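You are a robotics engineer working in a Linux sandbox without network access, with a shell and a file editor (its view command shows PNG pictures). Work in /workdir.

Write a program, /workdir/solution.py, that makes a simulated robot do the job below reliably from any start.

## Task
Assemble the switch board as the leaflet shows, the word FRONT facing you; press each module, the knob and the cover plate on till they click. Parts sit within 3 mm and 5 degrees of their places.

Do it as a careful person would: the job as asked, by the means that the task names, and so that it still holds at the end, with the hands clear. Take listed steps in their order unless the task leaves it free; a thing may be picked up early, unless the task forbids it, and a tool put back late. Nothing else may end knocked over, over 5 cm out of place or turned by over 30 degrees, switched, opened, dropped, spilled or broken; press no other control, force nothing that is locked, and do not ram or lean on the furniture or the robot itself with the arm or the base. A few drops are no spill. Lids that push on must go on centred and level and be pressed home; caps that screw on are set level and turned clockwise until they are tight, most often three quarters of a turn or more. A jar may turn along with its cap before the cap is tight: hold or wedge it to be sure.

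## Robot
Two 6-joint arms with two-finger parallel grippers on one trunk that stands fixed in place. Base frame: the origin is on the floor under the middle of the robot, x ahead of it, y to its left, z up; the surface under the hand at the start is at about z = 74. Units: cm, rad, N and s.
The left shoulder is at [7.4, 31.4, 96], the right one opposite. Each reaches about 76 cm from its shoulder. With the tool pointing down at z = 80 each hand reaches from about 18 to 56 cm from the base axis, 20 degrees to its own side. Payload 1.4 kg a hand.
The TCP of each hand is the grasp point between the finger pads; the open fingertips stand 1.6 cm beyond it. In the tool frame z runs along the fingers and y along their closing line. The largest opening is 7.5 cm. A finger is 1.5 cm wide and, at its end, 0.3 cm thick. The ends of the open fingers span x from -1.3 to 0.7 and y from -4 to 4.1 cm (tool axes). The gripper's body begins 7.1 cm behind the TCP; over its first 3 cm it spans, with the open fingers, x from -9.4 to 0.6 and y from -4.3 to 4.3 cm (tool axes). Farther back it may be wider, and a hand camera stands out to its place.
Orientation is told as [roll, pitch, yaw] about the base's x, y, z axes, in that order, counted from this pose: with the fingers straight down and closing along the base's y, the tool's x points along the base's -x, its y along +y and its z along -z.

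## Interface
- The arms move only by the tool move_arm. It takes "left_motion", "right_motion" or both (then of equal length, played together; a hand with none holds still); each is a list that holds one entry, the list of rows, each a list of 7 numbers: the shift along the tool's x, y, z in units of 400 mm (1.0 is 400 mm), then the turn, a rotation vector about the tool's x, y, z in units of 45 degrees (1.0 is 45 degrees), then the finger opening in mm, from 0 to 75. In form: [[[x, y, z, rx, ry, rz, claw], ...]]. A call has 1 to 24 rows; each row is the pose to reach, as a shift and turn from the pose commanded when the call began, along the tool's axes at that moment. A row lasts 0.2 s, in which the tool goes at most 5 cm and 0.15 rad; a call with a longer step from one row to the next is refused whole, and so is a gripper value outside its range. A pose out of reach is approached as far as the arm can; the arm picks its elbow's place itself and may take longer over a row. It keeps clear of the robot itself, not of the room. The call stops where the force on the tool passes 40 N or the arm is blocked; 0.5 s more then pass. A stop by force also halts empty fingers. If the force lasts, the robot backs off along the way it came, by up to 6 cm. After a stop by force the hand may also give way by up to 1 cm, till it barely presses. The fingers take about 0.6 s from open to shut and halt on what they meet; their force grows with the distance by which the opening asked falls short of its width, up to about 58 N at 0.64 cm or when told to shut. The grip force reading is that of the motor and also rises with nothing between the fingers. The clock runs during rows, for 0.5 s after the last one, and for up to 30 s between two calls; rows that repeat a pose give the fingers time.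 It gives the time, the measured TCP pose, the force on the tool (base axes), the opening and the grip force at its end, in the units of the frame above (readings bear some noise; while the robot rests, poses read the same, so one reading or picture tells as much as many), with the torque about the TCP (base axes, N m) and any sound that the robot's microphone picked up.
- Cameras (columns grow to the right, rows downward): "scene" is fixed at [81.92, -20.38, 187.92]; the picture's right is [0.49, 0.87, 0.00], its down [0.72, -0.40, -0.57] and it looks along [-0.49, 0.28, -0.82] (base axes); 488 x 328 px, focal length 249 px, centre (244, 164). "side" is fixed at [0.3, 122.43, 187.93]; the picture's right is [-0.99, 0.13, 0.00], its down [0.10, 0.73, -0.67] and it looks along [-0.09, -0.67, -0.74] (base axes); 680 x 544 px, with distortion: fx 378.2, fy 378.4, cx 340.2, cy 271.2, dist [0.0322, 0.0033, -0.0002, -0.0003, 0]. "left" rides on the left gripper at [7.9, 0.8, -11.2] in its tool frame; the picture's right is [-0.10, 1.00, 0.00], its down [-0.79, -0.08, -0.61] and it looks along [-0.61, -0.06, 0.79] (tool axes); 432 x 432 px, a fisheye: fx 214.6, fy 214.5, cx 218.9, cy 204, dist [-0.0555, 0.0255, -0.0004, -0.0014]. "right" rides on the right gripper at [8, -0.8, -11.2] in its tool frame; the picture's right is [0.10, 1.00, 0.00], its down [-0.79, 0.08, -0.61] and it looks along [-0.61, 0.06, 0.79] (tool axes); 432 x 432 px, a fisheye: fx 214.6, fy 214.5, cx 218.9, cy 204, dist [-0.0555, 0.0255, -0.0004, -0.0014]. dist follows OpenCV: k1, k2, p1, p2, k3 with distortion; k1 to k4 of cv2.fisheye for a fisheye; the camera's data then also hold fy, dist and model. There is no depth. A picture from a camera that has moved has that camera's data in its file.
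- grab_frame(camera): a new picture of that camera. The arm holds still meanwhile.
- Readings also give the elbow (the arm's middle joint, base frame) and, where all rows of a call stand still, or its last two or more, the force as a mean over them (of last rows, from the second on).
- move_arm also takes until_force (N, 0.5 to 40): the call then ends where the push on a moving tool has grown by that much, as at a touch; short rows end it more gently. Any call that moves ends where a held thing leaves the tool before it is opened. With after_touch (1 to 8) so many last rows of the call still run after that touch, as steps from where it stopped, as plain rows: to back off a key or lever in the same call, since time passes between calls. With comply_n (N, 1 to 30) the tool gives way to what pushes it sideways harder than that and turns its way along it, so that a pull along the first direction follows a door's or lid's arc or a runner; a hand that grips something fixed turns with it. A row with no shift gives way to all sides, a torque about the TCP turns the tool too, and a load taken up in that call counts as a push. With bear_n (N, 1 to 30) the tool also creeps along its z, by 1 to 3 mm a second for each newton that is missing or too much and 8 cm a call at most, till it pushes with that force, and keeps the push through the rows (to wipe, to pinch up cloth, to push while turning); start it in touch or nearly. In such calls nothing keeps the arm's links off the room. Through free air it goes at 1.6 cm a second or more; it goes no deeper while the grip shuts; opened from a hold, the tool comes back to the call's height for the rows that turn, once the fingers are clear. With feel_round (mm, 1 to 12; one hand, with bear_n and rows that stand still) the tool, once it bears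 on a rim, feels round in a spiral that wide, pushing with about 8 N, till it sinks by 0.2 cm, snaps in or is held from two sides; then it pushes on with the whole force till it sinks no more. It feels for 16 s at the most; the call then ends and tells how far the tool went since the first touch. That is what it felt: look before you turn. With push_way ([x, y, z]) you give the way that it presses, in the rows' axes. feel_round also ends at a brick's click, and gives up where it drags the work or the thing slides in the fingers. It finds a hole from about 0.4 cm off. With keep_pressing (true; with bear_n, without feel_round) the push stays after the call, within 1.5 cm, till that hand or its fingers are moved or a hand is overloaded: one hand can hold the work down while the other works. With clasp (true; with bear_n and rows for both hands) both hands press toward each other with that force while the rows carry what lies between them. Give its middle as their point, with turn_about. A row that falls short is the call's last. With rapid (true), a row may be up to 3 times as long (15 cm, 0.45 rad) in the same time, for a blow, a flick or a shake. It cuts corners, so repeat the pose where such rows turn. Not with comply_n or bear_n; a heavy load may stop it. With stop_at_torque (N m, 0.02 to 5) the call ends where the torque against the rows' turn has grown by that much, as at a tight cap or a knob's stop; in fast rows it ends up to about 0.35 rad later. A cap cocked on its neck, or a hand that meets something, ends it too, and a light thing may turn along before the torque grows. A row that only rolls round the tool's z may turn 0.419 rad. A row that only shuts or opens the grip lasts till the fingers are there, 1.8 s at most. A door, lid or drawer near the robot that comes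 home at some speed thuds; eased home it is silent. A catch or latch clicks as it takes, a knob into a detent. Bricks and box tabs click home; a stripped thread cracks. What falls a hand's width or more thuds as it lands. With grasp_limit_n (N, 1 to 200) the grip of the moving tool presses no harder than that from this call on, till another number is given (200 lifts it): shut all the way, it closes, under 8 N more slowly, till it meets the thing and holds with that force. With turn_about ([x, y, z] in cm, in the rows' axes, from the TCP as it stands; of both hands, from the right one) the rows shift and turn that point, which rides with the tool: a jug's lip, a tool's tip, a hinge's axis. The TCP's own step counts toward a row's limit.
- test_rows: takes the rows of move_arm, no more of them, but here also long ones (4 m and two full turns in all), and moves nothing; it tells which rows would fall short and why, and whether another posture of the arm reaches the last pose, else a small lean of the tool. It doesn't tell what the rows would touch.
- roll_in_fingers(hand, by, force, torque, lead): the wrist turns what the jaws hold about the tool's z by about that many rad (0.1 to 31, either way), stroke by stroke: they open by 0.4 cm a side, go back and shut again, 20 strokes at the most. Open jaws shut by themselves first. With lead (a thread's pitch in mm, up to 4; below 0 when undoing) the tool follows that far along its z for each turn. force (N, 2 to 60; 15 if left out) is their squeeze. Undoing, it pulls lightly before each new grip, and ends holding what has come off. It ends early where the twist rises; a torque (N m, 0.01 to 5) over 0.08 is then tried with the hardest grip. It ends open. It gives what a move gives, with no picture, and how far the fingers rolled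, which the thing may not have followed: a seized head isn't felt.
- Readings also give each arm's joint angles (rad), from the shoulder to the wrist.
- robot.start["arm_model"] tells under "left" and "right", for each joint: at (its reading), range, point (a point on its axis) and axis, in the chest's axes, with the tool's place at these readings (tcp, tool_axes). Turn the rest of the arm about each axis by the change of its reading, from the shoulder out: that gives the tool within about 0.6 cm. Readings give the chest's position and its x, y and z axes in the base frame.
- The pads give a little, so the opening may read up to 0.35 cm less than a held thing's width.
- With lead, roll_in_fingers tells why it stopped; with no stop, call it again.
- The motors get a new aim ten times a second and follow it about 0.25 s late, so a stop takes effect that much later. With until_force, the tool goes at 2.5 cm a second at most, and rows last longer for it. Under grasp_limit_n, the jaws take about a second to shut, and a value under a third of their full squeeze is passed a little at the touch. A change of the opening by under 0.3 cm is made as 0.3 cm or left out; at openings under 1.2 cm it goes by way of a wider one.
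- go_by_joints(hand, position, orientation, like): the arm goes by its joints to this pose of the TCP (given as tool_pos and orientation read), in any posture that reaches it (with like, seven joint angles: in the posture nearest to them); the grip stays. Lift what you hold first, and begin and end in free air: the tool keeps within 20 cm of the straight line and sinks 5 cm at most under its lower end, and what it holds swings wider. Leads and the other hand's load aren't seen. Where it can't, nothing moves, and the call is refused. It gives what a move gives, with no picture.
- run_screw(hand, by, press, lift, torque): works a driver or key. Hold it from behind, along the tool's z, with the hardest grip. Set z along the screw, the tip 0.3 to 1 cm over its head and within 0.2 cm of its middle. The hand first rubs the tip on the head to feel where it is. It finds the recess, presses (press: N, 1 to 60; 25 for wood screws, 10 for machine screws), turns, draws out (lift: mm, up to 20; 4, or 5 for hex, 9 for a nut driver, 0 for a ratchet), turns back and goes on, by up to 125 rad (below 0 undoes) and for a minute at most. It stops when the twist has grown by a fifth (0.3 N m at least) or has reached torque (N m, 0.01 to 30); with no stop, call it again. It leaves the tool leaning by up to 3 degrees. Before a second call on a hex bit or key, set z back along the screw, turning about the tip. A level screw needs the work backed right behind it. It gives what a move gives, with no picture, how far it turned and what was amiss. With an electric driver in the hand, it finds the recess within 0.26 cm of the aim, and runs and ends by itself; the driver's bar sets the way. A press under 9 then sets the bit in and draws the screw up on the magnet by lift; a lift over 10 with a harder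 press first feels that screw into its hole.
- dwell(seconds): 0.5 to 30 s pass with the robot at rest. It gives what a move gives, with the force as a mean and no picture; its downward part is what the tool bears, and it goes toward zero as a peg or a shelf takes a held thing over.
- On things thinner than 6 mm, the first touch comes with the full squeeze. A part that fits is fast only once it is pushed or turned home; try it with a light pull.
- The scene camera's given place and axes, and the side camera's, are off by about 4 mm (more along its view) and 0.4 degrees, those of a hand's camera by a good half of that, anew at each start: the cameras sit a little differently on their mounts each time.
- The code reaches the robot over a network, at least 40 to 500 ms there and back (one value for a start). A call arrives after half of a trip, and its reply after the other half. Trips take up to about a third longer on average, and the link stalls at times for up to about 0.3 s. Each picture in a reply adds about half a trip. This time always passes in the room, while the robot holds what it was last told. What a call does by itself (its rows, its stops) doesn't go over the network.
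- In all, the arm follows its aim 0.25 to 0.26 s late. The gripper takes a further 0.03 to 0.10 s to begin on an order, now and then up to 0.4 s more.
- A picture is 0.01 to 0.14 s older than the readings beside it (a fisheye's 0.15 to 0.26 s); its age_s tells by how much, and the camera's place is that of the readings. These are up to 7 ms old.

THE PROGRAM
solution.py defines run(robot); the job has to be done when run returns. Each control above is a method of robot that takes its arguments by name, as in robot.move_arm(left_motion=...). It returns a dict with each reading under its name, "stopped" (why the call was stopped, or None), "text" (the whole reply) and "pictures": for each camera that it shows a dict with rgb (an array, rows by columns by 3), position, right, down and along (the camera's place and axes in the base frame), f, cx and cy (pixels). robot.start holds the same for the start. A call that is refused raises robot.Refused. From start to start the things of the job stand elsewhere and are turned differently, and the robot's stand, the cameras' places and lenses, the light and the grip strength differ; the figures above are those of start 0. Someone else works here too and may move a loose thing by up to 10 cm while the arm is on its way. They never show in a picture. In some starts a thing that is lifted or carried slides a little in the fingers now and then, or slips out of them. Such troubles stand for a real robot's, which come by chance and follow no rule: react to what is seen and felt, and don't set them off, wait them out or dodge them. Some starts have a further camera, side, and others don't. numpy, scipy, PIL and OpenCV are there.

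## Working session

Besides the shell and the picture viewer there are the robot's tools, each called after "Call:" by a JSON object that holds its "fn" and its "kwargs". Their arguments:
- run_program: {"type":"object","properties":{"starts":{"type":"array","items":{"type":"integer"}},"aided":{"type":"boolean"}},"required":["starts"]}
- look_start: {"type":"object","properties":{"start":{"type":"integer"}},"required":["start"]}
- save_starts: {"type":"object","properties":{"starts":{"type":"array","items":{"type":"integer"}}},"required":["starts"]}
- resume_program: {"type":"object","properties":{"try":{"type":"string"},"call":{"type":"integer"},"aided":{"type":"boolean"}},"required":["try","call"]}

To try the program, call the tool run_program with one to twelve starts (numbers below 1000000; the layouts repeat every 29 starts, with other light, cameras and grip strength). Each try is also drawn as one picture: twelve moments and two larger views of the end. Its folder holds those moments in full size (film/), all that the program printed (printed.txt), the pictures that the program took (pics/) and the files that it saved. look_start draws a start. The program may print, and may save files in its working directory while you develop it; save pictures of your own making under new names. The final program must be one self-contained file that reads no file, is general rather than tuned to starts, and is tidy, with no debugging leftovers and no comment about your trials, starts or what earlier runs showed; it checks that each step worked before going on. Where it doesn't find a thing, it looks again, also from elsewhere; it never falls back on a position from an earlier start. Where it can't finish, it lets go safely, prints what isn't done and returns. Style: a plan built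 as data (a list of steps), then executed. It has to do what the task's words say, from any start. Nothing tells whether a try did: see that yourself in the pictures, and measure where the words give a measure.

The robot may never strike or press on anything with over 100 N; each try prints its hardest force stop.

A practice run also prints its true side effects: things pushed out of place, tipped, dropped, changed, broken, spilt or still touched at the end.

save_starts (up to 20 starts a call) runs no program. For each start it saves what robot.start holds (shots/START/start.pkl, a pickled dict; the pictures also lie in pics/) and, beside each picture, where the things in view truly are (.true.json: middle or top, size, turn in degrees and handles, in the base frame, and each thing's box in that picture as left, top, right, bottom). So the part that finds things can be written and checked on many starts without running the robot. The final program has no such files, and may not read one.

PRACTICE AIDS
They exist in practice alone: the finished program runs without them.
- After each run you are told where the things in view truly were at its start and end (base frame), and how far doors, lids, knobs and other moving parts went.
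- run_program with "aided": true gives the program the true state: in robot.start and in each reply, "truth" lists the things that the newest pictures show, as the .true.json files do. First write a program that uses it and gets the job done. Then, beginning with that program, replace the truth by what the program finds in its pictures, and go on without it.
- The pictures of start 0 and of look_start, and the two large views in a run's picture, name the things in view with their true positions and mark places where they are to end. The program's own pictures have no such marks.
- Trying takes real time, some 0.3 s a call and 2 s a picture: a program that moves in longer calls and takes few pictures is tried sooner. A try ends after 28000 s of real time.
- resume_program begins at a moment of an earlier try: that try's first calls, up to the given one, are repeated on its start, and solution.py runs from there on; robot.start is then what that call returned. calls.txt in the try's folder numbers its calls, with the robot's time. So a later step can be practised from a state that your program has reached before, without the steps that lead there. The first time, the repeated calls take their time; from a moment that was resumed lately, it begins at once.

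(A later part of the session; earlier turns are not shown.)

View /workdir/v/a.png

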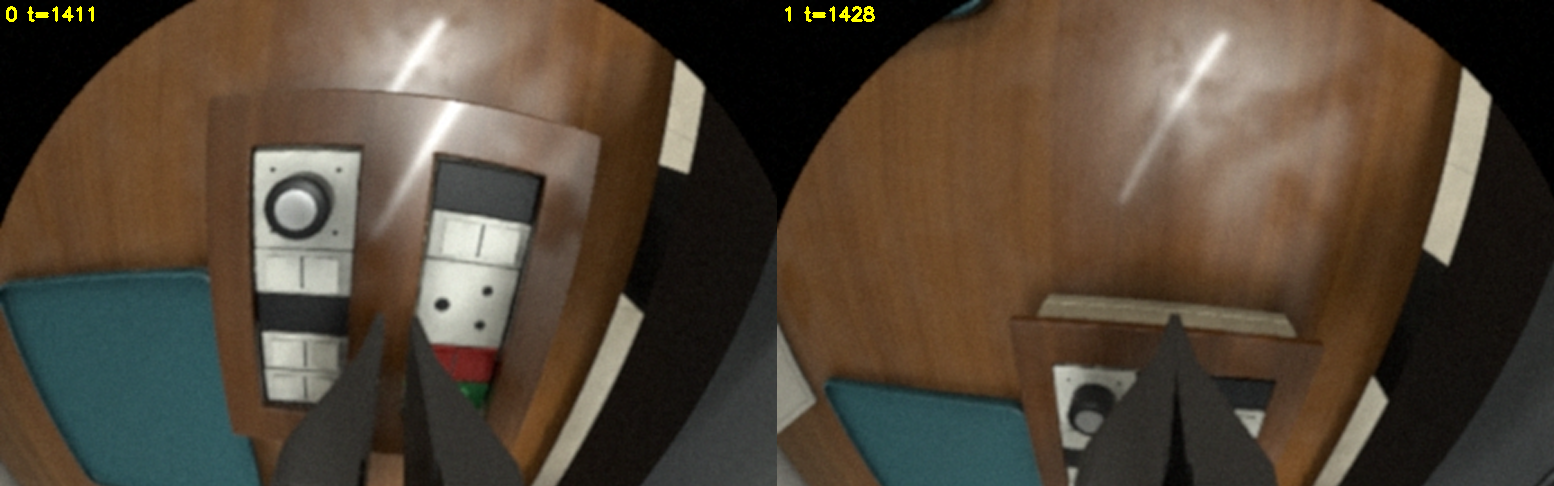

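```bash
cd /workdir && wc -l src/*.py && cat mk.sh && cat src/a_geometry.py src/b_parts.py
```

```text
  100 src/a_geometry.py
  171 src/b_parts.py
  163 src/c0_view.py
   89 src/c1_fit.py
  182 src/c2_find.py
   62 src/d0_kinematics.py
  166 src/d1_arm.py
  160 src/e_grasp.py
  150 src/f0_watch.py
  155 src/f1_bench.py
  201 src/g_job.py
 1599 total
#!/bin/sh
cd /workdir; cat src/*.py > solution.py; for f in "$@"; do cat dev/$f.py >> solution.py; done
import cmath
import contextlib
import functools
import itertools
import math
import re
from collections import Counter, namedtuple
from dataclasses import dataclass

import cv2
import numpy as np
from scipy.linalg import block_diag
from scipy.spatial.transform import Rotation

# ---------------------------------------------------------------- geometry (cm, degrees)

X, Y, Z = np.eye(3)
FINGERS_DOWN = np.diag([-1.0, 1.0, -1.0])


def turn(vector):
    """The rotation matrix of a rotation vector (rad)."""
    return cv2.Rodrigues(np.asarray(vector, float))[0]


def turn_vector(rotation):
    sine = 0.5 * (rotation - rotation.T)[[2, 0, 1], [1, 2, 0]]
    angle = math.atan2(np.linalg.norm(sine), (np.trace(rotation) - 1) / 2)
    return sine / np.sinc(angle / math.pi) if angle < 3 else Rotation.from_matrix(rotation).as_rotvec()


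def square(matrix):
    """The rotation nearest to a matrix."""
    left, _, right = np.linalg.svd(matrix)
    return left @ right


def about(axis, degrees):
    return turn(np.asarray(axis) * math.radians(degrees))


def pose(rotation=None, place=(0, 0, 0)):
    matrix = np.eye(4)
    if rotation is not None:
        matrix[:3, :3] = rotation
    matrix[:3, 3] = place
    return matrix


def inverse(matrix):
    return pose(matrix[:3, :3].T, -matrix[:3, :3].T @ matrix[:3, 3])


def apply(matrix, points):
    return np.asarray(points, float) @ matrix[:3, :3].T + matrix[:3, 3]


def shifted(matrix, shift):
    return pose(matrix[:3, :3], matrix[:3, 3] + shift)


def turned(matrix, rotation, pivot):
    """A pose after a rotation about a point."""
    return pose(rotation @ matrix[:3, :3], pivot + rotation @ (matrix[:3, 3] - pivot))


def difference(a, b):
    """The shift and the turn (rad) that lead from pose b to pose a."""
    return np.r_[a[:3, 3] - b[:3, 3], turn_vector(a[:3, :3] @ b[:3, :3].T)]


def nudged(matrix, change):
    return pose(square(turn(change[3:]) @ matrix[:3, :3]), matrix[:3, 3] + change[:3])


def blend(a, b, share):
    return nudged(a, share * difference(b, a))


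def apart(a, b):
    """Distance and angle between two poses."""
    change = difference(a, b)
    return float(np.linalg.norm(change[:3])), math.degrees(np.linalg.norm(change[3:]))


def heading(vector):
    return math.degrees(math.atan2(vector[1], vector[0]))


def wrap(degrees, period=360):
    return (degrees + period / 2) % period - period / 2


def unit(vectors):
    return vectors / np.maximum(np.linalg.norm(vectors, axis=-1, keepdims=True), 1e-9)


def reach2d(a, b):
    return math.hypot(a[0] - b[0], a[1] - b[1])


# ---------------------------------------------------------------- the things of the job

WHITE, RED, GREEN, BLACK, DARK, CREAM, SHADE, TEAL, BROWN, WOOD = range(10)
Solid = namedtuple("Solid", "low high paint round")
Grip = namedtuple("Grip", "point axis width depths")


@dataclass(eq=False)
class Kind:
    name: str
    shape: "Shape"
    rests: list
    symmetry: int
    grips: list
    usual_rests: int = 1


def box(width, length, bottom, top, paint, x=0.0, y=0.0):
    return Solid((x - width / 2, y - length / 2, bottom), (x + width / 2, y + length / 2, top), paint, False)


def disc(diameter, bottom, top, paint, x=0.0, y=0.0):
    return box(diameter, diameter, bottom, top, paint, x, y)._replace(round=True)


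def outline(solid, spacing):
    """Points along a solid's edges, with the edges' directions."""
    low, high = np.array(solid.low), np.array(solid.high)
    levels = (high[2],) if high[2] - low[2] < 0.05 else (low[2], high[2])
    if solid.round:
        radius = (high[0] - low[0]) / 2
        angles = np.linspace(0, 2 * math.pi, max(8, int(7 * radius / spacing)), endpoint=False)
        ring = np.c_[np.cos(angles), np.sin(angles), 0 * angles]
        return np.vstack([np.c_[radius * ring + [*(low + high)[:2] / 2, z], np.cross(Z, ring)] for z in levels])
    lines = []
    for axis in range(len(levels) + 1):
        spans = [(low[0], high[0]), (low[1], high[1]), levels]
        count = max(1, int((high[axis] - low[axis]) / spacing))
        spans[axis] = low[axis] + (high[axis] - low[axis]) * (np.arange(count) + 0.5) / count
        points = np.stack(np.meshgrid(*spans), -1).reshape(-1, 3)
        lines.append(np.c_[points, np.tile(np.eye(3)[axis], (len(points), 1))])
    return np.vstack(lines)


class Shape:
    """A rigid thing made of boxes and upright cylinders; SHADE patches stand for holes."""

    def __init__(self, solids, spacing=0.25, bulk=None):
        self.solids, self.bulk = solids, Shape(bulk) if bulk else self
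        self.low, self.high, self.paint, self.round = (np.array(column) for column in zip(*solids))
        self.bounds = np.array([self.low.min(0), self.high.max(0)])
        self.middle = self.bounds.mean(0)
        self.radius = np.linalg.norm(self.bounds[1] - self.middle)
        self.points, self.tangents = np.hsplit(np.vstack([outline(solid, spacing) for solid in solids]), 2)

    def cast(self, origin, rays):
        """Where rays first meet the shape: the distance, the solid and the axis of the face."""
        rays = np.where(np.abs(rays) < 1e-9, 1e-9, rays)
        a, b = ((corner - origin).T[:, :, None] / rays.T[:, None] for corner in (self.low, self.high))
        enter, leave = np.minimum(a, b), np.maximum(a, b)
        for index in np.flatnonzero(self.round):
            offset = (origin - (self.low[index] + self.high[index]) / 2)[:2]
            radius = (self.high[index, 0] - self.low[index, 0]) / 2
            level, along = (rays[:, :2] ** 2).sum(1), rays[:, :2] @ offset
            root = along ** 2 - level * (offset @ offset - radius ** 2)
            half = np.where(root > 0, np.sqrt(np.abs(root)), -1.0)
            enter[:2, index], leave[:2, index] = (-along - half) / level, (-along + half) / level
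        near = enter.max(0)
        near = np.where((near < leave.min(0)) & (near > 0), near, np.inf)
        solid, ray = near.argmin(0), np.arange(len(rays))
        return near[solid, ray], solid, enter[:, solid, ray].argmax(0)

    def distance(self, points):
        """How far points lie outside the shape."""
        half = (self.high - self.low) / 2
        beyond = np.abs(points[..., None, :] - self.low - half) - half
        radial = np.linalg.norm((beyond + half)[..., self.round, :2], axis=-1) - half[self.round, 0]
        beyond[..., self.round, :2] = np.stack([radial, np.minimum(radial, 0)], -1)
        outside = np.linalg.norm(np.maximum(beyond, 0), axis=-1) + np.minimum(beyond.max(-1), 0)
        holes = self.paint == SHADE
        in_hole = -beyond[..., holes, :2].max(-1).min(-1, initial=np.inf)
        return np.maximum(outside[..., ~holes].min(-1), in_hole)


TABLE = 74.0
PITCH, BACK_ROW, FRONT_ROW = 2.25, 3.85, -3.85
FRAME_TOP, BODY, HEAD_TOP, KNOB_TOP, COVER_TOP = 4.0, 2.2, 3.25, 1.7, 0.8
TRAY_FLOOR, RAILS, SHAFT = 0.4, 2.2, 0.95
SLOTS = [(-2.5, BACK_ROW, 1), (-1.5, BACK_ROW, 1), (-0.5, BACK_ROW, 1), (0.5, BACK_ROW, 1), (2, BACK_ROW, 2),
         (-2.5, FRONT_ROW, 1), (-1.5, FRONT_ROW, 1), (0, FRONT_ROW, 2), (1.5, FRONT_ROW, 1), (2.5, FRONT_ROW, 1)]
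UPRIGHT, ON_SIDE, ON_END, ON_HEAD = np.eye(3), about(Y, 85), about(X, 83.5), about(Y, 180)


def module_kind(name, pitches, paint, marks=(), symmetry=2):
    width, middle = pitches * PITCH - 0.06, (BODY + HEAD_TOP) / 2
    solids = [box(pitches * PITCH - 0.45, 4.0, 0, BODY, DARK), box(width, 4.5, BODY, HEAD_TOP, paint), *marks]
    grips = [Grip((0, 0, middle), Y, 4.5, (0.55, -0.1)), Grip((0, 0, middle), X, width, (0.55,)),
             Grip((0, 0, HEAD_TOP / 2), Z, HEAD_TOP + 0.1, (0.5, -0.1))]
    rests = [UPRIGHT, ON_SIDE, ON_SIDE.T, ON_END, ON_END.T, ON_HEAD]
    return Kind(name, Shape(solids, bulk=[box(width, 4.5, 0, HEAD_TOP + 0.1, DARK), *marks]), rests, symmetry, grips,
                3 if pitches == 1 else 1)


def knob_kind():
    solids = [disc(2.7, 0, KNOB_TOP, BLACK), disc(1.6, KNOB_TOP, KNOB_TOP + 0.01, WHITE)]
    grips = [Grip((0, 0, KNOB_TOP / 2), about(Z, angle) @ Y, 2.7, (0.3, -0.2, -0.55)) for angle in range(0, 180, 15)]
    grips.append(Grip((0, 0, KNOB_TOP / 2), Z, KNOB_TOP, (0.5,)))
    return Kind("knob", Shape(solids), [UPRIGHT, about(Y, 90), ON_HEAD], 24, grips)


def frame_kind():
    solids = [box(17, 15.2, 0, FRAME_TOP, CREAM)]
    solids += [box(pitches * PITCH - 0.3, 4.12, FRAME_TOP, FRAME_TOP + 0.01, SHADE, column * PITCH, row)
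               for column, row, pitches in SLOTS]
    grips = [Grip((0, -6.76, 3.2), Y, 1.69, (0.3,)), Grip((4.5, 6.76, 3.2), Y, 1.69, (0.3,))]
    grips += [Grip((x, row, 3.2), X, 1.9, (0.3,)) for x in (-7.55, 7.55) for row in (BACK_ROW, FRONT_ROW)]
    return Kind("frame", Shape(solids, 0.4), [UPRIGHT], 1, grips)


def cover_kind():
    solids = [box(2.41, 17, 0, COVER_TOP, BROWN, x) for x in (-8.19, 8.19)] + [box(14, 2.88, 0, COVER_TOP, BROWN)]
    solids += [box(14, 2.22, 0, COVER_TOP, BROWN, 0, y) for y in (-7.39, 7.39)]
    grips = [Grip((0, 0, COVER_TOP / 2), Y, 2.88, (0.1,))]
    grips += [Grip((x, row, COVER_TOP / 2), X, 2.41, (0.1,)) for x in (-8.19, 8.19) for row in (BACK_ROW, FRONT_ROW)]
    return Kind("cover", Shape(solids, 0.4), [UPRIGHT], 2, grips)


def tray_kind(name, width, length):
    solids = [box(width - 0.7, length - 0.7, 0, TRAY_FLOOR, TEAL)]
    solids += [box(0.35, length - 2, 0, 1.4, TEAL, side * (width - 0.35) / 2) for side in (-1, 1)]
    solids += [box(width - 2, 0.35, 0, 1.4, TEAL, 0, side * (length - 0.35) / 2) for side in (-1, 1)]
    return Kind(name, Shape(solids, 0.9), [UPRIGHT], 4 if width == length else 2, [])


WHITE_SWITCH = module_kind("white switch", 1, WHITE)
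RED_SWITCH = module_kind("red switch", 1, RED)
PILOT_LIGHT = module_kind("pilot light", 1, GREEN)
BLANK = module_kind("blank", 1, BLACK)
REGULATOR = module_kind("fan regulator", 2, WHITE, [disc(0.55, HEAD_TOP, 4.3, DARK)])
OUTLET = module_kind("outlet", 2, WHITE, [disc(size, HEAD_TOP, HEAD_TOP + 0.01, DARK, x, y) for size, x, y in
                                          ((0.7, 0, 1.17), (0.5, -0.95, -0.87), (0.5, 0.95, -0.87))], 1)
KNOB, FRAME, COVER = knob_kind(), frame_kind(), cover_kind()
MODULE_TRAY, COVER_TRAY = tray_kind("module tray", 27, 25), tray_kind("cover tray", 25, 25)
TRAYS, SQUARE_MODULES = [MODULE_TRAY, COVER_TRAY], [REGULATOR, OUTLET]
PARTS = [WHITE_SWITCH, RED_SWITCH, PILOT_LIGHT, BLANK, REGULATOR, OUTLET, KNOB]

RESTING = (0.8, 0.8, 0.03, 0.003, 0.003, 0.15)
IN_HAND = (0.025, 0.15, 0.3, 0.02, 0.08, 0.02)
ANYHOW = (0.5, 0.5, 0.8, 0.06, 0.06, 0.1)
ANYWHERE = (4.0, 4.0, 0.03, 0.003, 0.003, 0.3)


class Thing:
    """A thing, where it is taken to be, and how far a picture may change that (cm, rad)."""

    def __init__(self, kind, place=None, slack=RESTING, shape=None):
        self.kind, self.pose, self.slack, self.shape = kind, place, slack, shape or kind.shape

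    def at(self, place):
        return Thing(self.kind, place, self.slack, self.shape)

    @property
    def middle(self):
        return apply(self.pose, self.shape.middle)


def resting(kind, rotation, spot, floor):
    """The pose of a thing that lies on a floor with its middle over a spot."""
    middle = rotation @ kind.shape.middle
    return pose(rotation, (spot[0] - middle[0], spot[1] - middle[1], floor - (kind.shape.points @ rotation[2]).min()))
```

```bash
cd /workdir && cat src/d0_kinematics.py src/d1_arm.py
```

```text
# ---------------------------------------------------------------- arms

JOINTS = [0, 1, 3, 4, 5, 6]
ELBOW_NEARLY_STRAIGHT = 0.5


class Kinematics:
    """One arm: a swing, three pitch joints in one plane, a sideways bend and a roll."""

    def __init__(self, start, side):
        model, chest = start["arm_model"][side], np.array(start["chest position"])
        self.home = np.array(model["at"])[JOINTS]
        self.limits = np.array(model["range"])[JOINTS]
        self.limits[2, 0] = ELBOW_NEARLY_STRAIGHT
        self.points = np.array(model["point"])[JOINTS] + chest
        self.axes = unit(np.array(model["axis"])[JOINTS])
        self.home_tool = pose(square(np.array(model["tool_axes"]).T), np.array(model["tcp"]) + chest)
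        self.base, self.ahead = self.points[0], np.cross(self.axes[1], Z)
        wrist = self.points[5] + self.axes[5] * ((self.points[4] - self.points[5]) @ self.axes[5])
        self.wrist = apply(inverse(self.home_tool), wrist)
        self.links = [self.in_plane(link) for link in np.diff([*self.points[:4], wrist], axis=0)]

    def in_plane(self, vector):
        return complex(vector @ self.ahead, vector[2])

    def chain(self, angles):
        """The tool's pose, and its motion (shift, turn) for each joint."""
        moved, points, axes = np.eye(4), [], []
        for point, axis, change in zip(self.points, self.axes, angles - self.home):
            points.append(apply(moved, point))
            axes.append(moved[:3, :3] @ axis)
            moved = moved @ turned(np.eye(4), turn(axis * change), point)
        tool = moved @ self.home_tool
        return tool, np.hstack([np.cross(axes, tool[:3, 3] - points), axes]).T

    def tool(self, angles):
        return self.chain(angles)[0]

    def angles(self, tool):
        """The joint angles for a pose of the tool; the elbow is straight where the arm is too short."""
        shoulder, upper, fore, hand = self.links
        wrist = apply(tool, self.wrist) - self.base
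        swing = wrap(heading(wrist) - heading(self.ahead))
        back = about(Z, -swing)
        change = back @ tool[:3, :3] @ self.home_tool[:3, :3].T
        roll_axis, side = change @ self.axes[5], self.axes[1]
        bend = math.asin(side @ self.axes[5]) - math.asin(min(1, max(-1, side @ roll_axis)))
        pitch = cmath.phase(self.in_plane(roll_axis) / self.in_plane(self.axes[5]))
        span = self.in_plane(back @ wrist) - shoulder - hand * cmath.rect(1, pitch)
        cosine = (abs(span) ** 2 - abs(upper) ** 2 - abs(fore) ** 2) / (2 * abs(upper * fore))
        elbow = -math.acos(min(1, max(-1, cosine))) - cmath.phase(fore / upper)
        lift = cmath.phase(span / (upper + fore * cmath.rect(1, elbow)))
        rest = turn(-self.axes[4] * bend) @ turn(side * pitch) @ change
        roll = turn_vector(rest) @ self.axes[5]
        angles = self.home + [math.radians(swing) * self.axes[0, 2], -lift, -elbow, lift + elbow - pitch, bend, roll]
        middle = self.limits.mean(1)
        return middle + wrap(angles - middle, 2 * math.pi)

    def margin(self, angles):
        """How far the joints stay from the ends of their ranges (rad)."""
        return np.minimum(angles - self.limits[:, 0], self.limits[:, 1] - angles).min()


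class Trouble(Exception):
    """A step did not go as it should."""


WIDE_OPEN = 7.5
JOINT_STIFFNESS = np.array([80, 80, 80, 10, 10, 10])
JOINT_FRICTION = np.array([0.006, 0.012, -0.010, 0.009, -0.009, 0.009])
FADING = (1, 1, -0.85, -0.85, 0.65, 0.65, -0.45, -0.45, 0.25, 0)
POSTURE_ERROR = np.diag(np.square([0.25, 0.25, 0.25, 0.012, 0.012, 0.012]))
READING_ERRORS = np.diag(np.square([0.008, 0.009, 0.016, 0.056, 0.02, 0.033, 0.4, 0.4, 0.4]))


class Arm:
    """Moves one hand. Poses are true ones: the errors of the joints' readings are learnt from pictures."""

    def __init__(self, robot, side):
        self.robot, self.side, self.reply = robot, side, robot.start
        self.model = Kinematics(robot.start, side)
        self.aim, self.aim_is_sure, self.opening = self.reading, True, WIDE_OPEN
        picture = robot.start["pictures"][side]
        self.given_mount, self.wood = inverse(self.reading) @ camera_reading(picture), wood_tone(picture)
        self.asides = [View(picture, self.given_mount, self.reading, self.gap, self.wood).fingers_aside(self.gap)]
        offsetting = np.eye(9)
        offsetting[6:, :6] = -self.model.chain(self.model.angles(pose(FINGERS_DOWN, (44, self.model.base[1], 85))))[1][:3]
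        self.errors, self.errors_spread = np.zeros(9), offsetting @ READING_ERRORS @ offsetting.T
        self.local_error, self.clicks = None, 0

    @property
    def reading(self):
        rotation = Rotation.from_euler("xyz", self.reply[self.side + "_orientation"]).as_matrix()
        return pose(rotation @ FINGERS_DOWN, self.reply[self.side + "_tool_pos"])

    @property
    def gap(self):
        return self.reply[self.side + "_finger_gap"]

    @property
    def mount(self):
        return shifted(self.given_mount, -np.median(self.asides) * Y)

    @property
    def tool(self):
        return self.true_pose(self.reading)

    def tool_at(self, angles):
        """The hand's true pose at some joint readings; the errors are six joints' offsets and a shift."""
        tool = shifted(self.model.tool(angles + self.errors[:6]), self.errors[6:])
        return tool if self.local_error is None else tool @ self.local_error

    def true_pose(self, reading):
        return self.tool_at(self.model.angles(reading))

    def angles(self, tool):
        """The joint readings at which the hand truly has this pose."""
        tool = tool if self.local_error is None else tool @ inverse(self.local_error)
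        return self.model.angles(shifted(tool, -self.errors[6:])) - self.errors[:6]

    def margin(self, tool):
        return self.model.margin(self.angles(tool))

    def listen(self, reply):
        self.clicks += bool(re.search("heard:.*(snap|click)", reply["text"]))
        return reply

    def view(self):
        picture = self.listen(self.robot.grab_frame(camera=self.side))["pictures"][self.side]
        tool = self.true_pose(camera_reading(picture) @ inverse(self.given_mount))
        view = View(picture, self.mount, tool, self.gap, self.wood)
        if self.opening == WIDE_OPEN:
            self.asides.append(np.median(self.asides) + view.fingers_aside(self.gap))
        return view

    def doubt(self, tool):
        """How unsure a pose of the hand is, and how that goes with the errors of the readings."""
        motion = np.c_[self.model.chain(self.angles(tool) + self.errors[:6])[1], np.eye(6, 3)]
        shared = self.errors_spread @ motion.T * (self.local_error is None)
        return motion @ shared + POSTURE_ERROR, shared

    def learn(self, expected, found, spread):
        """Take in that a picture shows the hand at another pose than was expected."""
        angles, (before, shared) = self.angles(expected), self.doubt(expected)
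        gain = shared @ np.linalg.inv(before)
        self.errors = self.errors + gain @ difference(found, expected)
        self.errors_spread = self.errors_spread - 0.7 * gain @ (before - spread) @ gain.T
        self.local_error = None
        self.local_error = inverse(self.tool_at(angles)) @ found

    def send(self, path):
        """Play joint angles as rows, one every 0.2 s."""
        for first in range(0, len(path), 24):
            places, rows = [self.model.tool(angles) for angles in path[first:first + 24]], []
            for place in places:
                step = inverse(self.aim) @ place
                rows.append([*step[:3, 3] / 40, *turn_vector(step[:3, :3]) / (math.pi / 4), 10 * self.opening])
            self.reply = self.listen(self.robot.move_arm(**{self.side + "_motion": [np.array(rows).tolist()]}))
            self.aim = places[-1]
            if self.reply["stopped"] or "out of reach" in self.reply["text"]:
                self.aim, self.aim_is_sure = self.reading, False
                raise Trouble(f"the {self.side} arm was stopped short")

    def renew_aim(self):
        """After a stop, tell the robot outright where the hand is to be, as rows count from the commanded pose."""
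        if not self.aim_is_sure:
            turns = Rotation.from_matrix(self.aim[:3, :3] @ FINGERS_DOWN).as_euler("xyz")
            with contextlib.suppress(self.robot.Refused):
                self.reply = self.robot.go_by_joints(hand=self.side, position=self.aim[:3, 3].tolist(),
                                                     orientation=turns.tolist(), like=self.reply[self.side + "_joint angles"])
                self.aim_is_sure = True

    def eased(self, waypoints, pace=1.0):
        """Rows that lead from the present aim through waypoints, starting and ending gently."""
        waypoints = np.array([self.model.angles(self.aim), *waypoints])
        places = [self.model.tool(angles) for angles in waypoints]
        rows = [max(*np.divide(apart(a, b), (4.2, 7.2)), np.abs(change).max() / 0.15, 1e-6) / pace
                for a, b, change in zip(places, places[1:], np.diff(waypoints, axis=0))]
        progress = np.r_[0, np.cumsum(rows)]
        time = np.linspace(0, 1, math.ceil(1.5 * progress[-1]) + 2)[1:]
        wanted = progress[-1] * time ** 2 * (3 - 2 * time)
        return list(np.array([np.interp(wanted, progress, column) for column in waypoints.T]).T)

    def line(self, start, goal):
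        """Joint angles along the straight way to a pose."""
        if self.margin(goal) < 0:
            raise Trouble(f"a pose is out of the {self.side} arm's reach")
        return [self.angles(blend(start, goal, share)) for share in (0.25, 0.5, 0.75, 1)]

    def move(self, *goals, pace=0.4, shake=0.0):
        """Go straight from pose to pose; a fading shake at the end frees the joints from their friction."""
        starts = (self.true_pose(self.aim), *goals)
        path = self.eased([angles for start, goal in zip(starts, goals) for angles in self.line(start, goal)], pace)
        ending = FADING if shake else (0, 0)
        self.send(path + [path[-1] + shake * share * JOINT_FRICTION for share in ending])

    def go_on(self, *goals, pace=0.3):
        """Go on from pose to pose, aiming off by as much as the joints trail at present."""
        trail = self.model.angles(self.aim) - self.model.angles(self.reading)
        lines = [self.line(start, goal) for start, goal in zip((self.tool, *goals), goals)]
        path = self.eased(np.vstack(lines) + trail, pace)
        self.send(path + path[-1:] * 2)

    def set_fingers(self, opening):
        self.opening = min(opening, WIDE_OPEN)
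        self.send([self.model.angles(self.aim)] * 4)

    def rise(self, height):
        """Go straight up, as far as the arm reaches."""
        goals = [shifted(self.tool, share * height * Z) for share in (1, 0.8, 0.6, 0.4, 0.2)]
        self.move(next((goal for goal in goals if self.margin(goal) > 0), goals[-1]))

    def ease_off(self):
        """Stay where the hand is, and press no more."""
        self.send(self.eased([self.model.angles(self.reading)], 0.5))

    def press(self, tool, forces):
        """Press straight down over a pose, harder and harder, till something clicks or the robot won't go on."""
        clicks = self.clicks
        with contextlib.suppress(Trouble):
            for force in forces:
                angles = self.angles(shifted(tool, (self.tool[2, 3] - tool[2, 3]) * Z))
                angles -= force * self.model.chain(angles)[1][2] / 100 / JOINT_STIFFNESS
                self.send(self.eased([angles], 0.3) + [angles])
                if self.clicks > clicks:
                    break
        self.move(shifted(tool, (self.tool[2, 3] - tool[2, 3]) * Z))
```

```bash
cd /workdir && cat src/e_grasp.py src/f0_watch.py
```

```text
# ---------------------------------------------------------------- choosing grasps and ways

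Hold = namedtuple("Hold", "tool width merit")
Move = namedtuple("Move", "merit arm hold opening target")
Margins = namedtuple("Margins", "floor things joints")
MARGINS = [Margins(0.3, 0.5, 0.2), Margins(0.25, 0.3, 0.14), Margins(0.08, 0.1, 0.08)]
GRAZING = Margins(-0.2, -0.15, 0.05)
HOVER = 5.0
CAMERA, WRIST = (8.5, 0, -11.7), (-4.4, 0, -16.6)
PLAYS = (0.9, 1.4, 2.2)
BODY_FRONT, WORK_AREA_END = 17.0, 72.0
APPROACH_ANGLES = [sign * angle for angle in (0, 10, 20, 30, 40, 55, 65, 75, 85) for sign in (1, -1)][1:]


def hold_of(grip, sign, angle, depth, merit=0.0):
    """The tool's pose on a thing: closing along a grip's axis, the fingertips some depth past its point."""
    way = about(grip.axis, angle) @ (X if grip.axis[2] else -Z)
    axes = np.array([np.cross(sign * grip.axis, way), sign * grip.axis, way]).T
    return Hold(pose(axes, grip.point + axes @ (0.1, 0, depth - FINGERTIP)), grip.width, merit)


def all_holds(kind):
    return [hold_of(grip, sign, angle + half_turn, depth, depth - grip.depths[0])
            for grip in kind.grips for depth in grip.depths
            for sign in (1, -1) for angle in APPROACH_ANGLES for half_turn in (0, 180)]


@functools.cache
def hand_points(gap):
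    """Points on the fingers, the gripper's body, the camera and the wrist, and the room that each one needs."""
    points = [(x, y, -7.1) for x in np.linspace(-9.6, 0.6, 5) for y in np.linspace(-4.3, 4.3, 5)]
    for side in (-1, 1):
        sections = finger_sections(gap, side)
        for lower, upper, spacing in zip(sections, sections[1:], (0.5, 0.75, 1, 1.6)):
            for section in np.linspace(lower, upper, round(1.6 / spacing), endpoint=False):
                count = 2 + int(np.ptp(section[:, 0]) / spacing)
                points += list(np.linspace(section[:2], section[2:], count).reshape(-1, 3))
    points = np.array([*points, (4, 0, -11.7), CAMERA, WRIST])
    return points, 0.05 * (FINGERTIP - points[:, 2]) + np.r_[np.zeros(len(points) - 2), 1.5, 1.5]


def room(tools, gap, things, load=None, floor=TABLE):
    """For each pose of the tool, how far the hand and its load keep from the table, the robot and the things."""
    points, needs = hand_points(round(gap, 1))
    if load is not None:
        points, needs = np.vstack([points, load]), np.r_[needs, np.full(len(load), 0.7)]
    tools = np.asarray(tools)
    points = points @ tools[:, :3, :3].transpose(0, 2, 1) + tools[:, None, :3, 3]
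    distance = np.min([points[..., 2] - floor, points[..., 0] - BODY_FRONT, WORK_AREA_END - points[..., 0]], axis=0)
    for thing in things:
        local = apply(inverse(thing.pose), points)
        near = (np.abs(local - thing.shape.middle) < thing.shape.bounds[1] - thing.shape.middle + 3).all(-1)
        if near.any():
            distance[near] = np.minimum(distance[near], thing.shape.bulk.distance(local[near]))
    return (distance - needs).min(1)


class Router:
    """Finds a way for a thing, on which it is set down and taken anew as often as need be.

    The way ends with the thing at a goal pose or, where last holds are given, in one of them.
    Misses are poses of the tool at which a grasp has failed."""

    def __init__(self, kind, others, arms, margins, misses, goal=None, last_holds=()):
        self.kind, self.others, self.arms, self.margins = kind, others, arms, margins
        self.misses, self.goal = misses, goal
        self.holds, self.last_count = [*last_holds, *all_holds(kind)], len(last_holds)
        self.tools = np.array([hold.tool for hold in self.holds])

    def from_above(self, place):
        """Which holds close sideways and come from above."""
        up = place[2, :3] @ self.tools[:, :3, :3]
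        return (np.abs(up[:, 1]) < 0.2) & (up[:, 0] > -0.87) & (up[:, 0] < 0.6) & (up[:, 2] < 0)

    def rate(self, arm, place, numbers):
        """Merit and opening of those holds that the arm can take on the thing at a place."""
        by_width, rated = {}, {}
        for number in numbers:
            tool = place @ self.tools[number]
            margin = arm.margin(tool)
            margin = min(margin, arm.margin(shifted(tool, HOVER * Z))) if margin > self.margins.joints else margin
            if margin > self.margins.joints:
                by_width.setdefault(self.holds[number].width, []).append((number, tool, margin))
        trays = [thing for thing in self.others if not thing.kind.grips]
        loose = [thing for thing in self.others if thing.kind.grips]
        for width, group in by_width.items():
            tools = [tool for _, tool, _ in group]
            below, beside = room(tools, width, trays), room(tools, width, loose, floor=0)
            for opening in (min(width + play, WIDE_OPEN) for play in PLAYS):
                below = np.minimum(below, room(tools, opening, trays))
                beside = np.minimum(beside, room(tools, opening, loose, floor=0))
                around = np.minimum(beside, room(tools, opening, [Thing(self.kind, place)], floor=0))
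                for index in np.flatnonzero((below > self.margins.floor) & (around > self.margins.things)):
                    number, tool, margin = group[index]
                    merit = (self.holds[number].merit + 2 * min(below[index], 0.6) + 3 * min(around[index], 0.9)
                             + 2 * min(margin, 0.45) - 1.5 * tool[2, 2]
                             - 2 * sum(np.less(apart(tool, miss), (2, 35)).all() for miss in self.misses))
                    rated[number] = max((merit, opening), rated.get(number, ()))
        return rated

    def best_move(self, place, targets):
        """The best move to one of the targets, given as (pose, merit); with no targets, into a last hold."""
        for arm in self.arms if targets else self.arms[:1]:
            fitting = [self.from_above(target) for target, _ in targets] or [np.arange(len(self.holds)) < self.last_count]
            starts = self.rate(arm, place, np.flatnonzero(self.from_above(place) & np.any(fitting, axis=0)))
            best = sorted(starts, key=lambda number: -starts[number][0])[:40]
            moves = [] if targets else [Move(starts[n][0], arm, self.holds[n], starts[n][1], None) for n in best]
            for (target, worth), fits in zip(targets, fitting):
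                moves += [Move(starts[n][0] + (merit + worth) / 2, arm, self.holds[n], starts[n][1], target)
                          for n, (merit, _) in self.rate(arm, target, [n for n in best if fits[n]]).items()]
            if moves:
                return max(moves, key=lambda move: move.merit)
        return None

    def stations(self, rest, spot):
        """The free poses of the thing at a spot on the table, in one of its rests."""
        places = [resting(self.kind, about(Z, yaw) @ rest, spot, TABLE) for yaw in range(0, 360, 30)]
        return [place for place in places if keeps_clear(Thing(self.kind, place), self.others)]

    def first_move(self, place, spot):
        """The first move of the shortest way by a spot on the table, or None."""
        targets, rests = [] if self.goal is None else [(self.goal, 0)], self.kind.rests
        while not (move := self.best_move(place, targets)) and spot:
            onward = [[(station, step.merit) for station in self.stations(rest, spot)
                       if (step := self.best_move(station, targets))] for rest in rests]
            targets, rests = sum(onward, []), [rest for rest, found in zip(rests, onward) if not found]
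            if not targets:
                return None
        return move


def keeps_clear(thing, others, margin=0.5):
    points = apply(thing.pose, thing.shape.points[::3])
    return all(other.shape.distance(apply(inverse(other.pose), points)).min() > margin for other in others
               if reach2d(other.middle, thing.middle) < other.shape.radius + thing.shape.radius + 1)


def travel(arm, goal, things, load=None, pace=0.9):
    """Go to a pose through free air, in an arch that is high enough."""
    arm.renew_aim()
    arm.local_error = None
    if arm.margin(goal) < 0:
        raise Trouble(f"a pose is out of the {arm.side} arm's reach")
    start, shares = arm.true_pose(arm.aim), np.linspace(0, 1, 17)[1:]
    by_joints = [arm.angles(start) + share * (arm.angles(goal) - arm.angles(start)) for share in shares]
    turns = [arm.tool_at(angles)[:3, :3] for angles in by_joints]
    wanted, ways = min(1.0, 0.8 * room([start, goal], arm.opening, things, load).min()), []
    for arch in (0, 1.5, 3, 5, 8, 12):
        way = []
        for share, rotation, plain in zip(shares, turns, by_joints):
            lift = arch * min(1, 5 * share, 5 * (1 - share))
            angles = arm.angles(pose(rotation, (1 - share) * start[:3, 3] + share * goal[:3, 3] + lift * Z))
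            way.append(angles if arm.model.margin(angles) > 0 else plain)
        clear = room([arm.tool_at(angles) for angles in way], arm.opening, things, load).min()
        ways.append((clear, way))
        if clear >= wanted:
            break
    path = arm.eased(max(ways, key=lambda entry: entry[0])[1], pace)
    arm.send(path + [path[-1]] * 2)

# ---------------------------------------------------------------- keeping track of the things

def lookout(x, y, yaw, tilt):
    """The pose of the tool that has its camera high over a point."""
    rotation = about(Z, yaw) @ about(Y, -tilt) @ FINGERS_DOWN
    return pose(rotation, (x, y, 101) - rotation @ (7.9, 0, -11.2))


LOOKOUTS = [("left", lookout(34, 22, 0, 22)), ("left", lookout(34, 6, -35, 20)), ("left", lookout(24, 8, -45, 0)),
            ("left", lookout(24, 32, 0, 0)), ("left", lookout(36, 42, -15, 20)), ("left", lookout(44, 28, -10, 35)),
            ("right", lookout(35, -28, 0, 20)), ("right", lookout(28, -10, 40, 15)), ("right", lookout(24, -32, 0, 0))]


class Watch:
    """The two arms, and what their cameras have shown of the things on the table."""

    def __init__(self, robot, kinds):
        self.left, self.right = Arm(robot, "left"), Arm(robot, "right")
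        self.things, self.expected, self.board_shape = [], Counter([*TRAYS, *kinds]), FRAME.shape
        self.held, self.in_hand, self.busy, self.lost_at, self.given_up = None, None, None, None, []

    def others(self, thing):
        return [other for other in self.things if other is not thing]

    def known(self, kind):
        return [thing for thing in self.things if thing.kind is kind]

    def missing(self):
        return [kind for kind, count in self.expected.items() if len(self.known(kind)) < count]

    def models(self, search, own=None):
        """The looks of the missing things that a search is for, and of one more kind."""
        return [Thing(kind, shape=self.board_shape if kind is FRAME else None)
                for kind in search.kinds if kind is own or kind in self.missing()]

    def travel(self, arm, tool):
        if self.busy is not arm:
            self.park(self.right if arm is self.left else self.left)
            self.busy = arm
        load = apply(self.in_hand, self.held.shape.points[::7]) if self.held else None
        travel(arm, tool, self.others(self.held), load)

    def park(self, arm):
        side = 1 if arm is self.left else -1
        travel(arm, pose(about(Z, 20 * side) @ FINGERS_DOWN, (28, 44 * side, 96)), self.things)

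    def calibrate(self, arm, tray):
        """Learn how a hand truly leans from the outline of a tray below it."""
        view, search, tries = arm.view(), SEARCH_FOR[tray], []
        expected, spread = view.tool, arm.doubt(view.tool)[0]
        for pitch in (0, -0.07, 0.07):
            view.tool = start = nudged(expected, spread[4] / spread[4, 4] * pitch)
            for spot in odd_spots(view, search, [])[:2]:
                view.tool = start
                guess = guesses(view, search, [Thing(tray, slack=ANYWHERE)], [], spot)[0]
                after = fit(view, [guess], spread, (18, *WIDE_FIT))
                tries.append((*rating(view, guess, []), guess, view.tool, after))
        _, believable, guess, found, after = max(tries, key=lambda entry: entry[0], default=[None] * 5)
        if believable:
            arm.learn(expected, found, after)
            self.things.append(Thing(tray, guess.pose))
        return believable

    def check_grip(self, arm):
        if self.held and arm.gap < 0.7:
            lost, self.held = self.held, None
            self.things, self.lost_at = self.others(lost), arm.tool[:3, 3]
            raise Trouble(f"the {lost.kind.name} slipped out of the fingers")

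    def look(self, arm, trust_grip=False):
        """Take a picture, and bring the hand's pose and the list of things up to date."""
        self.check_grip(arm)
        view = arm.view()
        if self.held:
            self.held.pose = view.tool @ self.in_hand
        shown = [thing for thing in self.things
                 if view.share_in_sight(thing) > 0.2 and not (trust_grip and thing is self.held)]
        expected, doubted = view.tool, []
        if shown:
            hidden = [thing for thing in self.things if thing not in shown]
            doubted, spread = align(view, shown, hidden, arm.doubt(expected)[0], arm.local_error is None)
            arm.learn(expected, view.tool, spread)
        if self.held in shown:
            self.in_hand = inverse(view.tool) @ self.held.pose
        elif self.held:
            self.held.pose = view.tool @ self.in_hand
        self.revise(view, doubted)
        return view

    def revise(self, view, doubted):
        """Check on the things that are in doubt, and search the picture for those that are missing."""
        if any(kind in SQUARE_MODULES for kind in self.missing()):
            doubted += [thing for thing in self.things if thing.kind in SQUARE_MODULES and thing not in doubted]
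        for thing in doubted:
            self.identify(view, thing)
        for search in SEARCHES[1:]:
            self.discover(view, search)

    def discover(self, view, search):
        tried = []
        while len(tried) < 20 and (models := self.models(search)):
            spots = [spot for spot in odd_spots(view, search, self.things) if all(reach2d(spot, old) > 1.2 for old in tried)]
            if not spots:
                return
            tried.append(spots[0])
            if models[0].kind in PARTS and COVER_TRAY in kinds_under(spots[0], self.things):
                continue
            if view.overlooks(models[0].at(resting(models[0].kind, UPRIGHT, spots[0], TABLE))):
                thing = recognise(view, models, self.things, spots[0])
                self.things += [thing] if thing and view.overlooks(thing) else []

    def identify(self, view, thing):
        """Where a thing is well in sight, find anew what it is and how it lies, or strike it off if it is gone."""
        others = self.others(thing)
        (count,), (supported,) = support(view, [thing], others)
        if thing.slack is not RESTING or not view.overlooks(thing) or count < 0.2 * len(thing.shape.points):
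            return
        rival = recognise(view, self.models(SEARCH_FOR[thing.kind], thing.kind), others, thing.middle)
        if rival is None:
            total, area = gain(view, thing, others)
            if total < 0.6 * area or supported < 0.55 * LEAST_SUPPORT[thing.kind]:
                self.things, self.lost_at = others, thing.middle
        elif alike(rival, thing):
            thing.pose = min(twins(rival), key=lambda twin: apart(twin, thing.pose)[1])
        elif (rival.kind in SQUARE_MODULES and thing.kind in SQUARE_MODULES and rival.pose[2, 2] > 0.9
              or rating(view, rival, others)[0] > 1.05 * rating(view, thing, others)[0]):
            self.things = [*others, rival]

    def survey(self, lookouts):
        for side, tool in lookouts:
            arm, tray = (self.left, MODULE_TRAY) if side == "left" else (self.right, COVER_TRAY)
            if self.held and arm is not self.busy:
                continue
            arm.opening = arm.opening if self.held else WIDE_OPEN
            self.travel(arm, tool)
            if self.known(tray) or self.calibrate(arm, tray):
                self.look(arm)

    def find(self, kind):
        """The things of a kind; if anything has gone missing, look round, first where it was lost."""
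        near = (40, 20) if self.lost_at is None else self.lost_at
        if not self.known(kind) or not self.held and self.missing() != self.given_up:
            for entry in sorted(LOOKOUTS, key=lambda entry: reach2d(entry[1][:3, 3], near)):
                if not self.known(kind) or not self.held and self.missing():
                    self.survey([entry])
            self.given_up = self.missing()
        if not self.known(kind):
            raise Trouble(f"the {kind.name} is nowhere to be seen")
        return self.known(kind)
```

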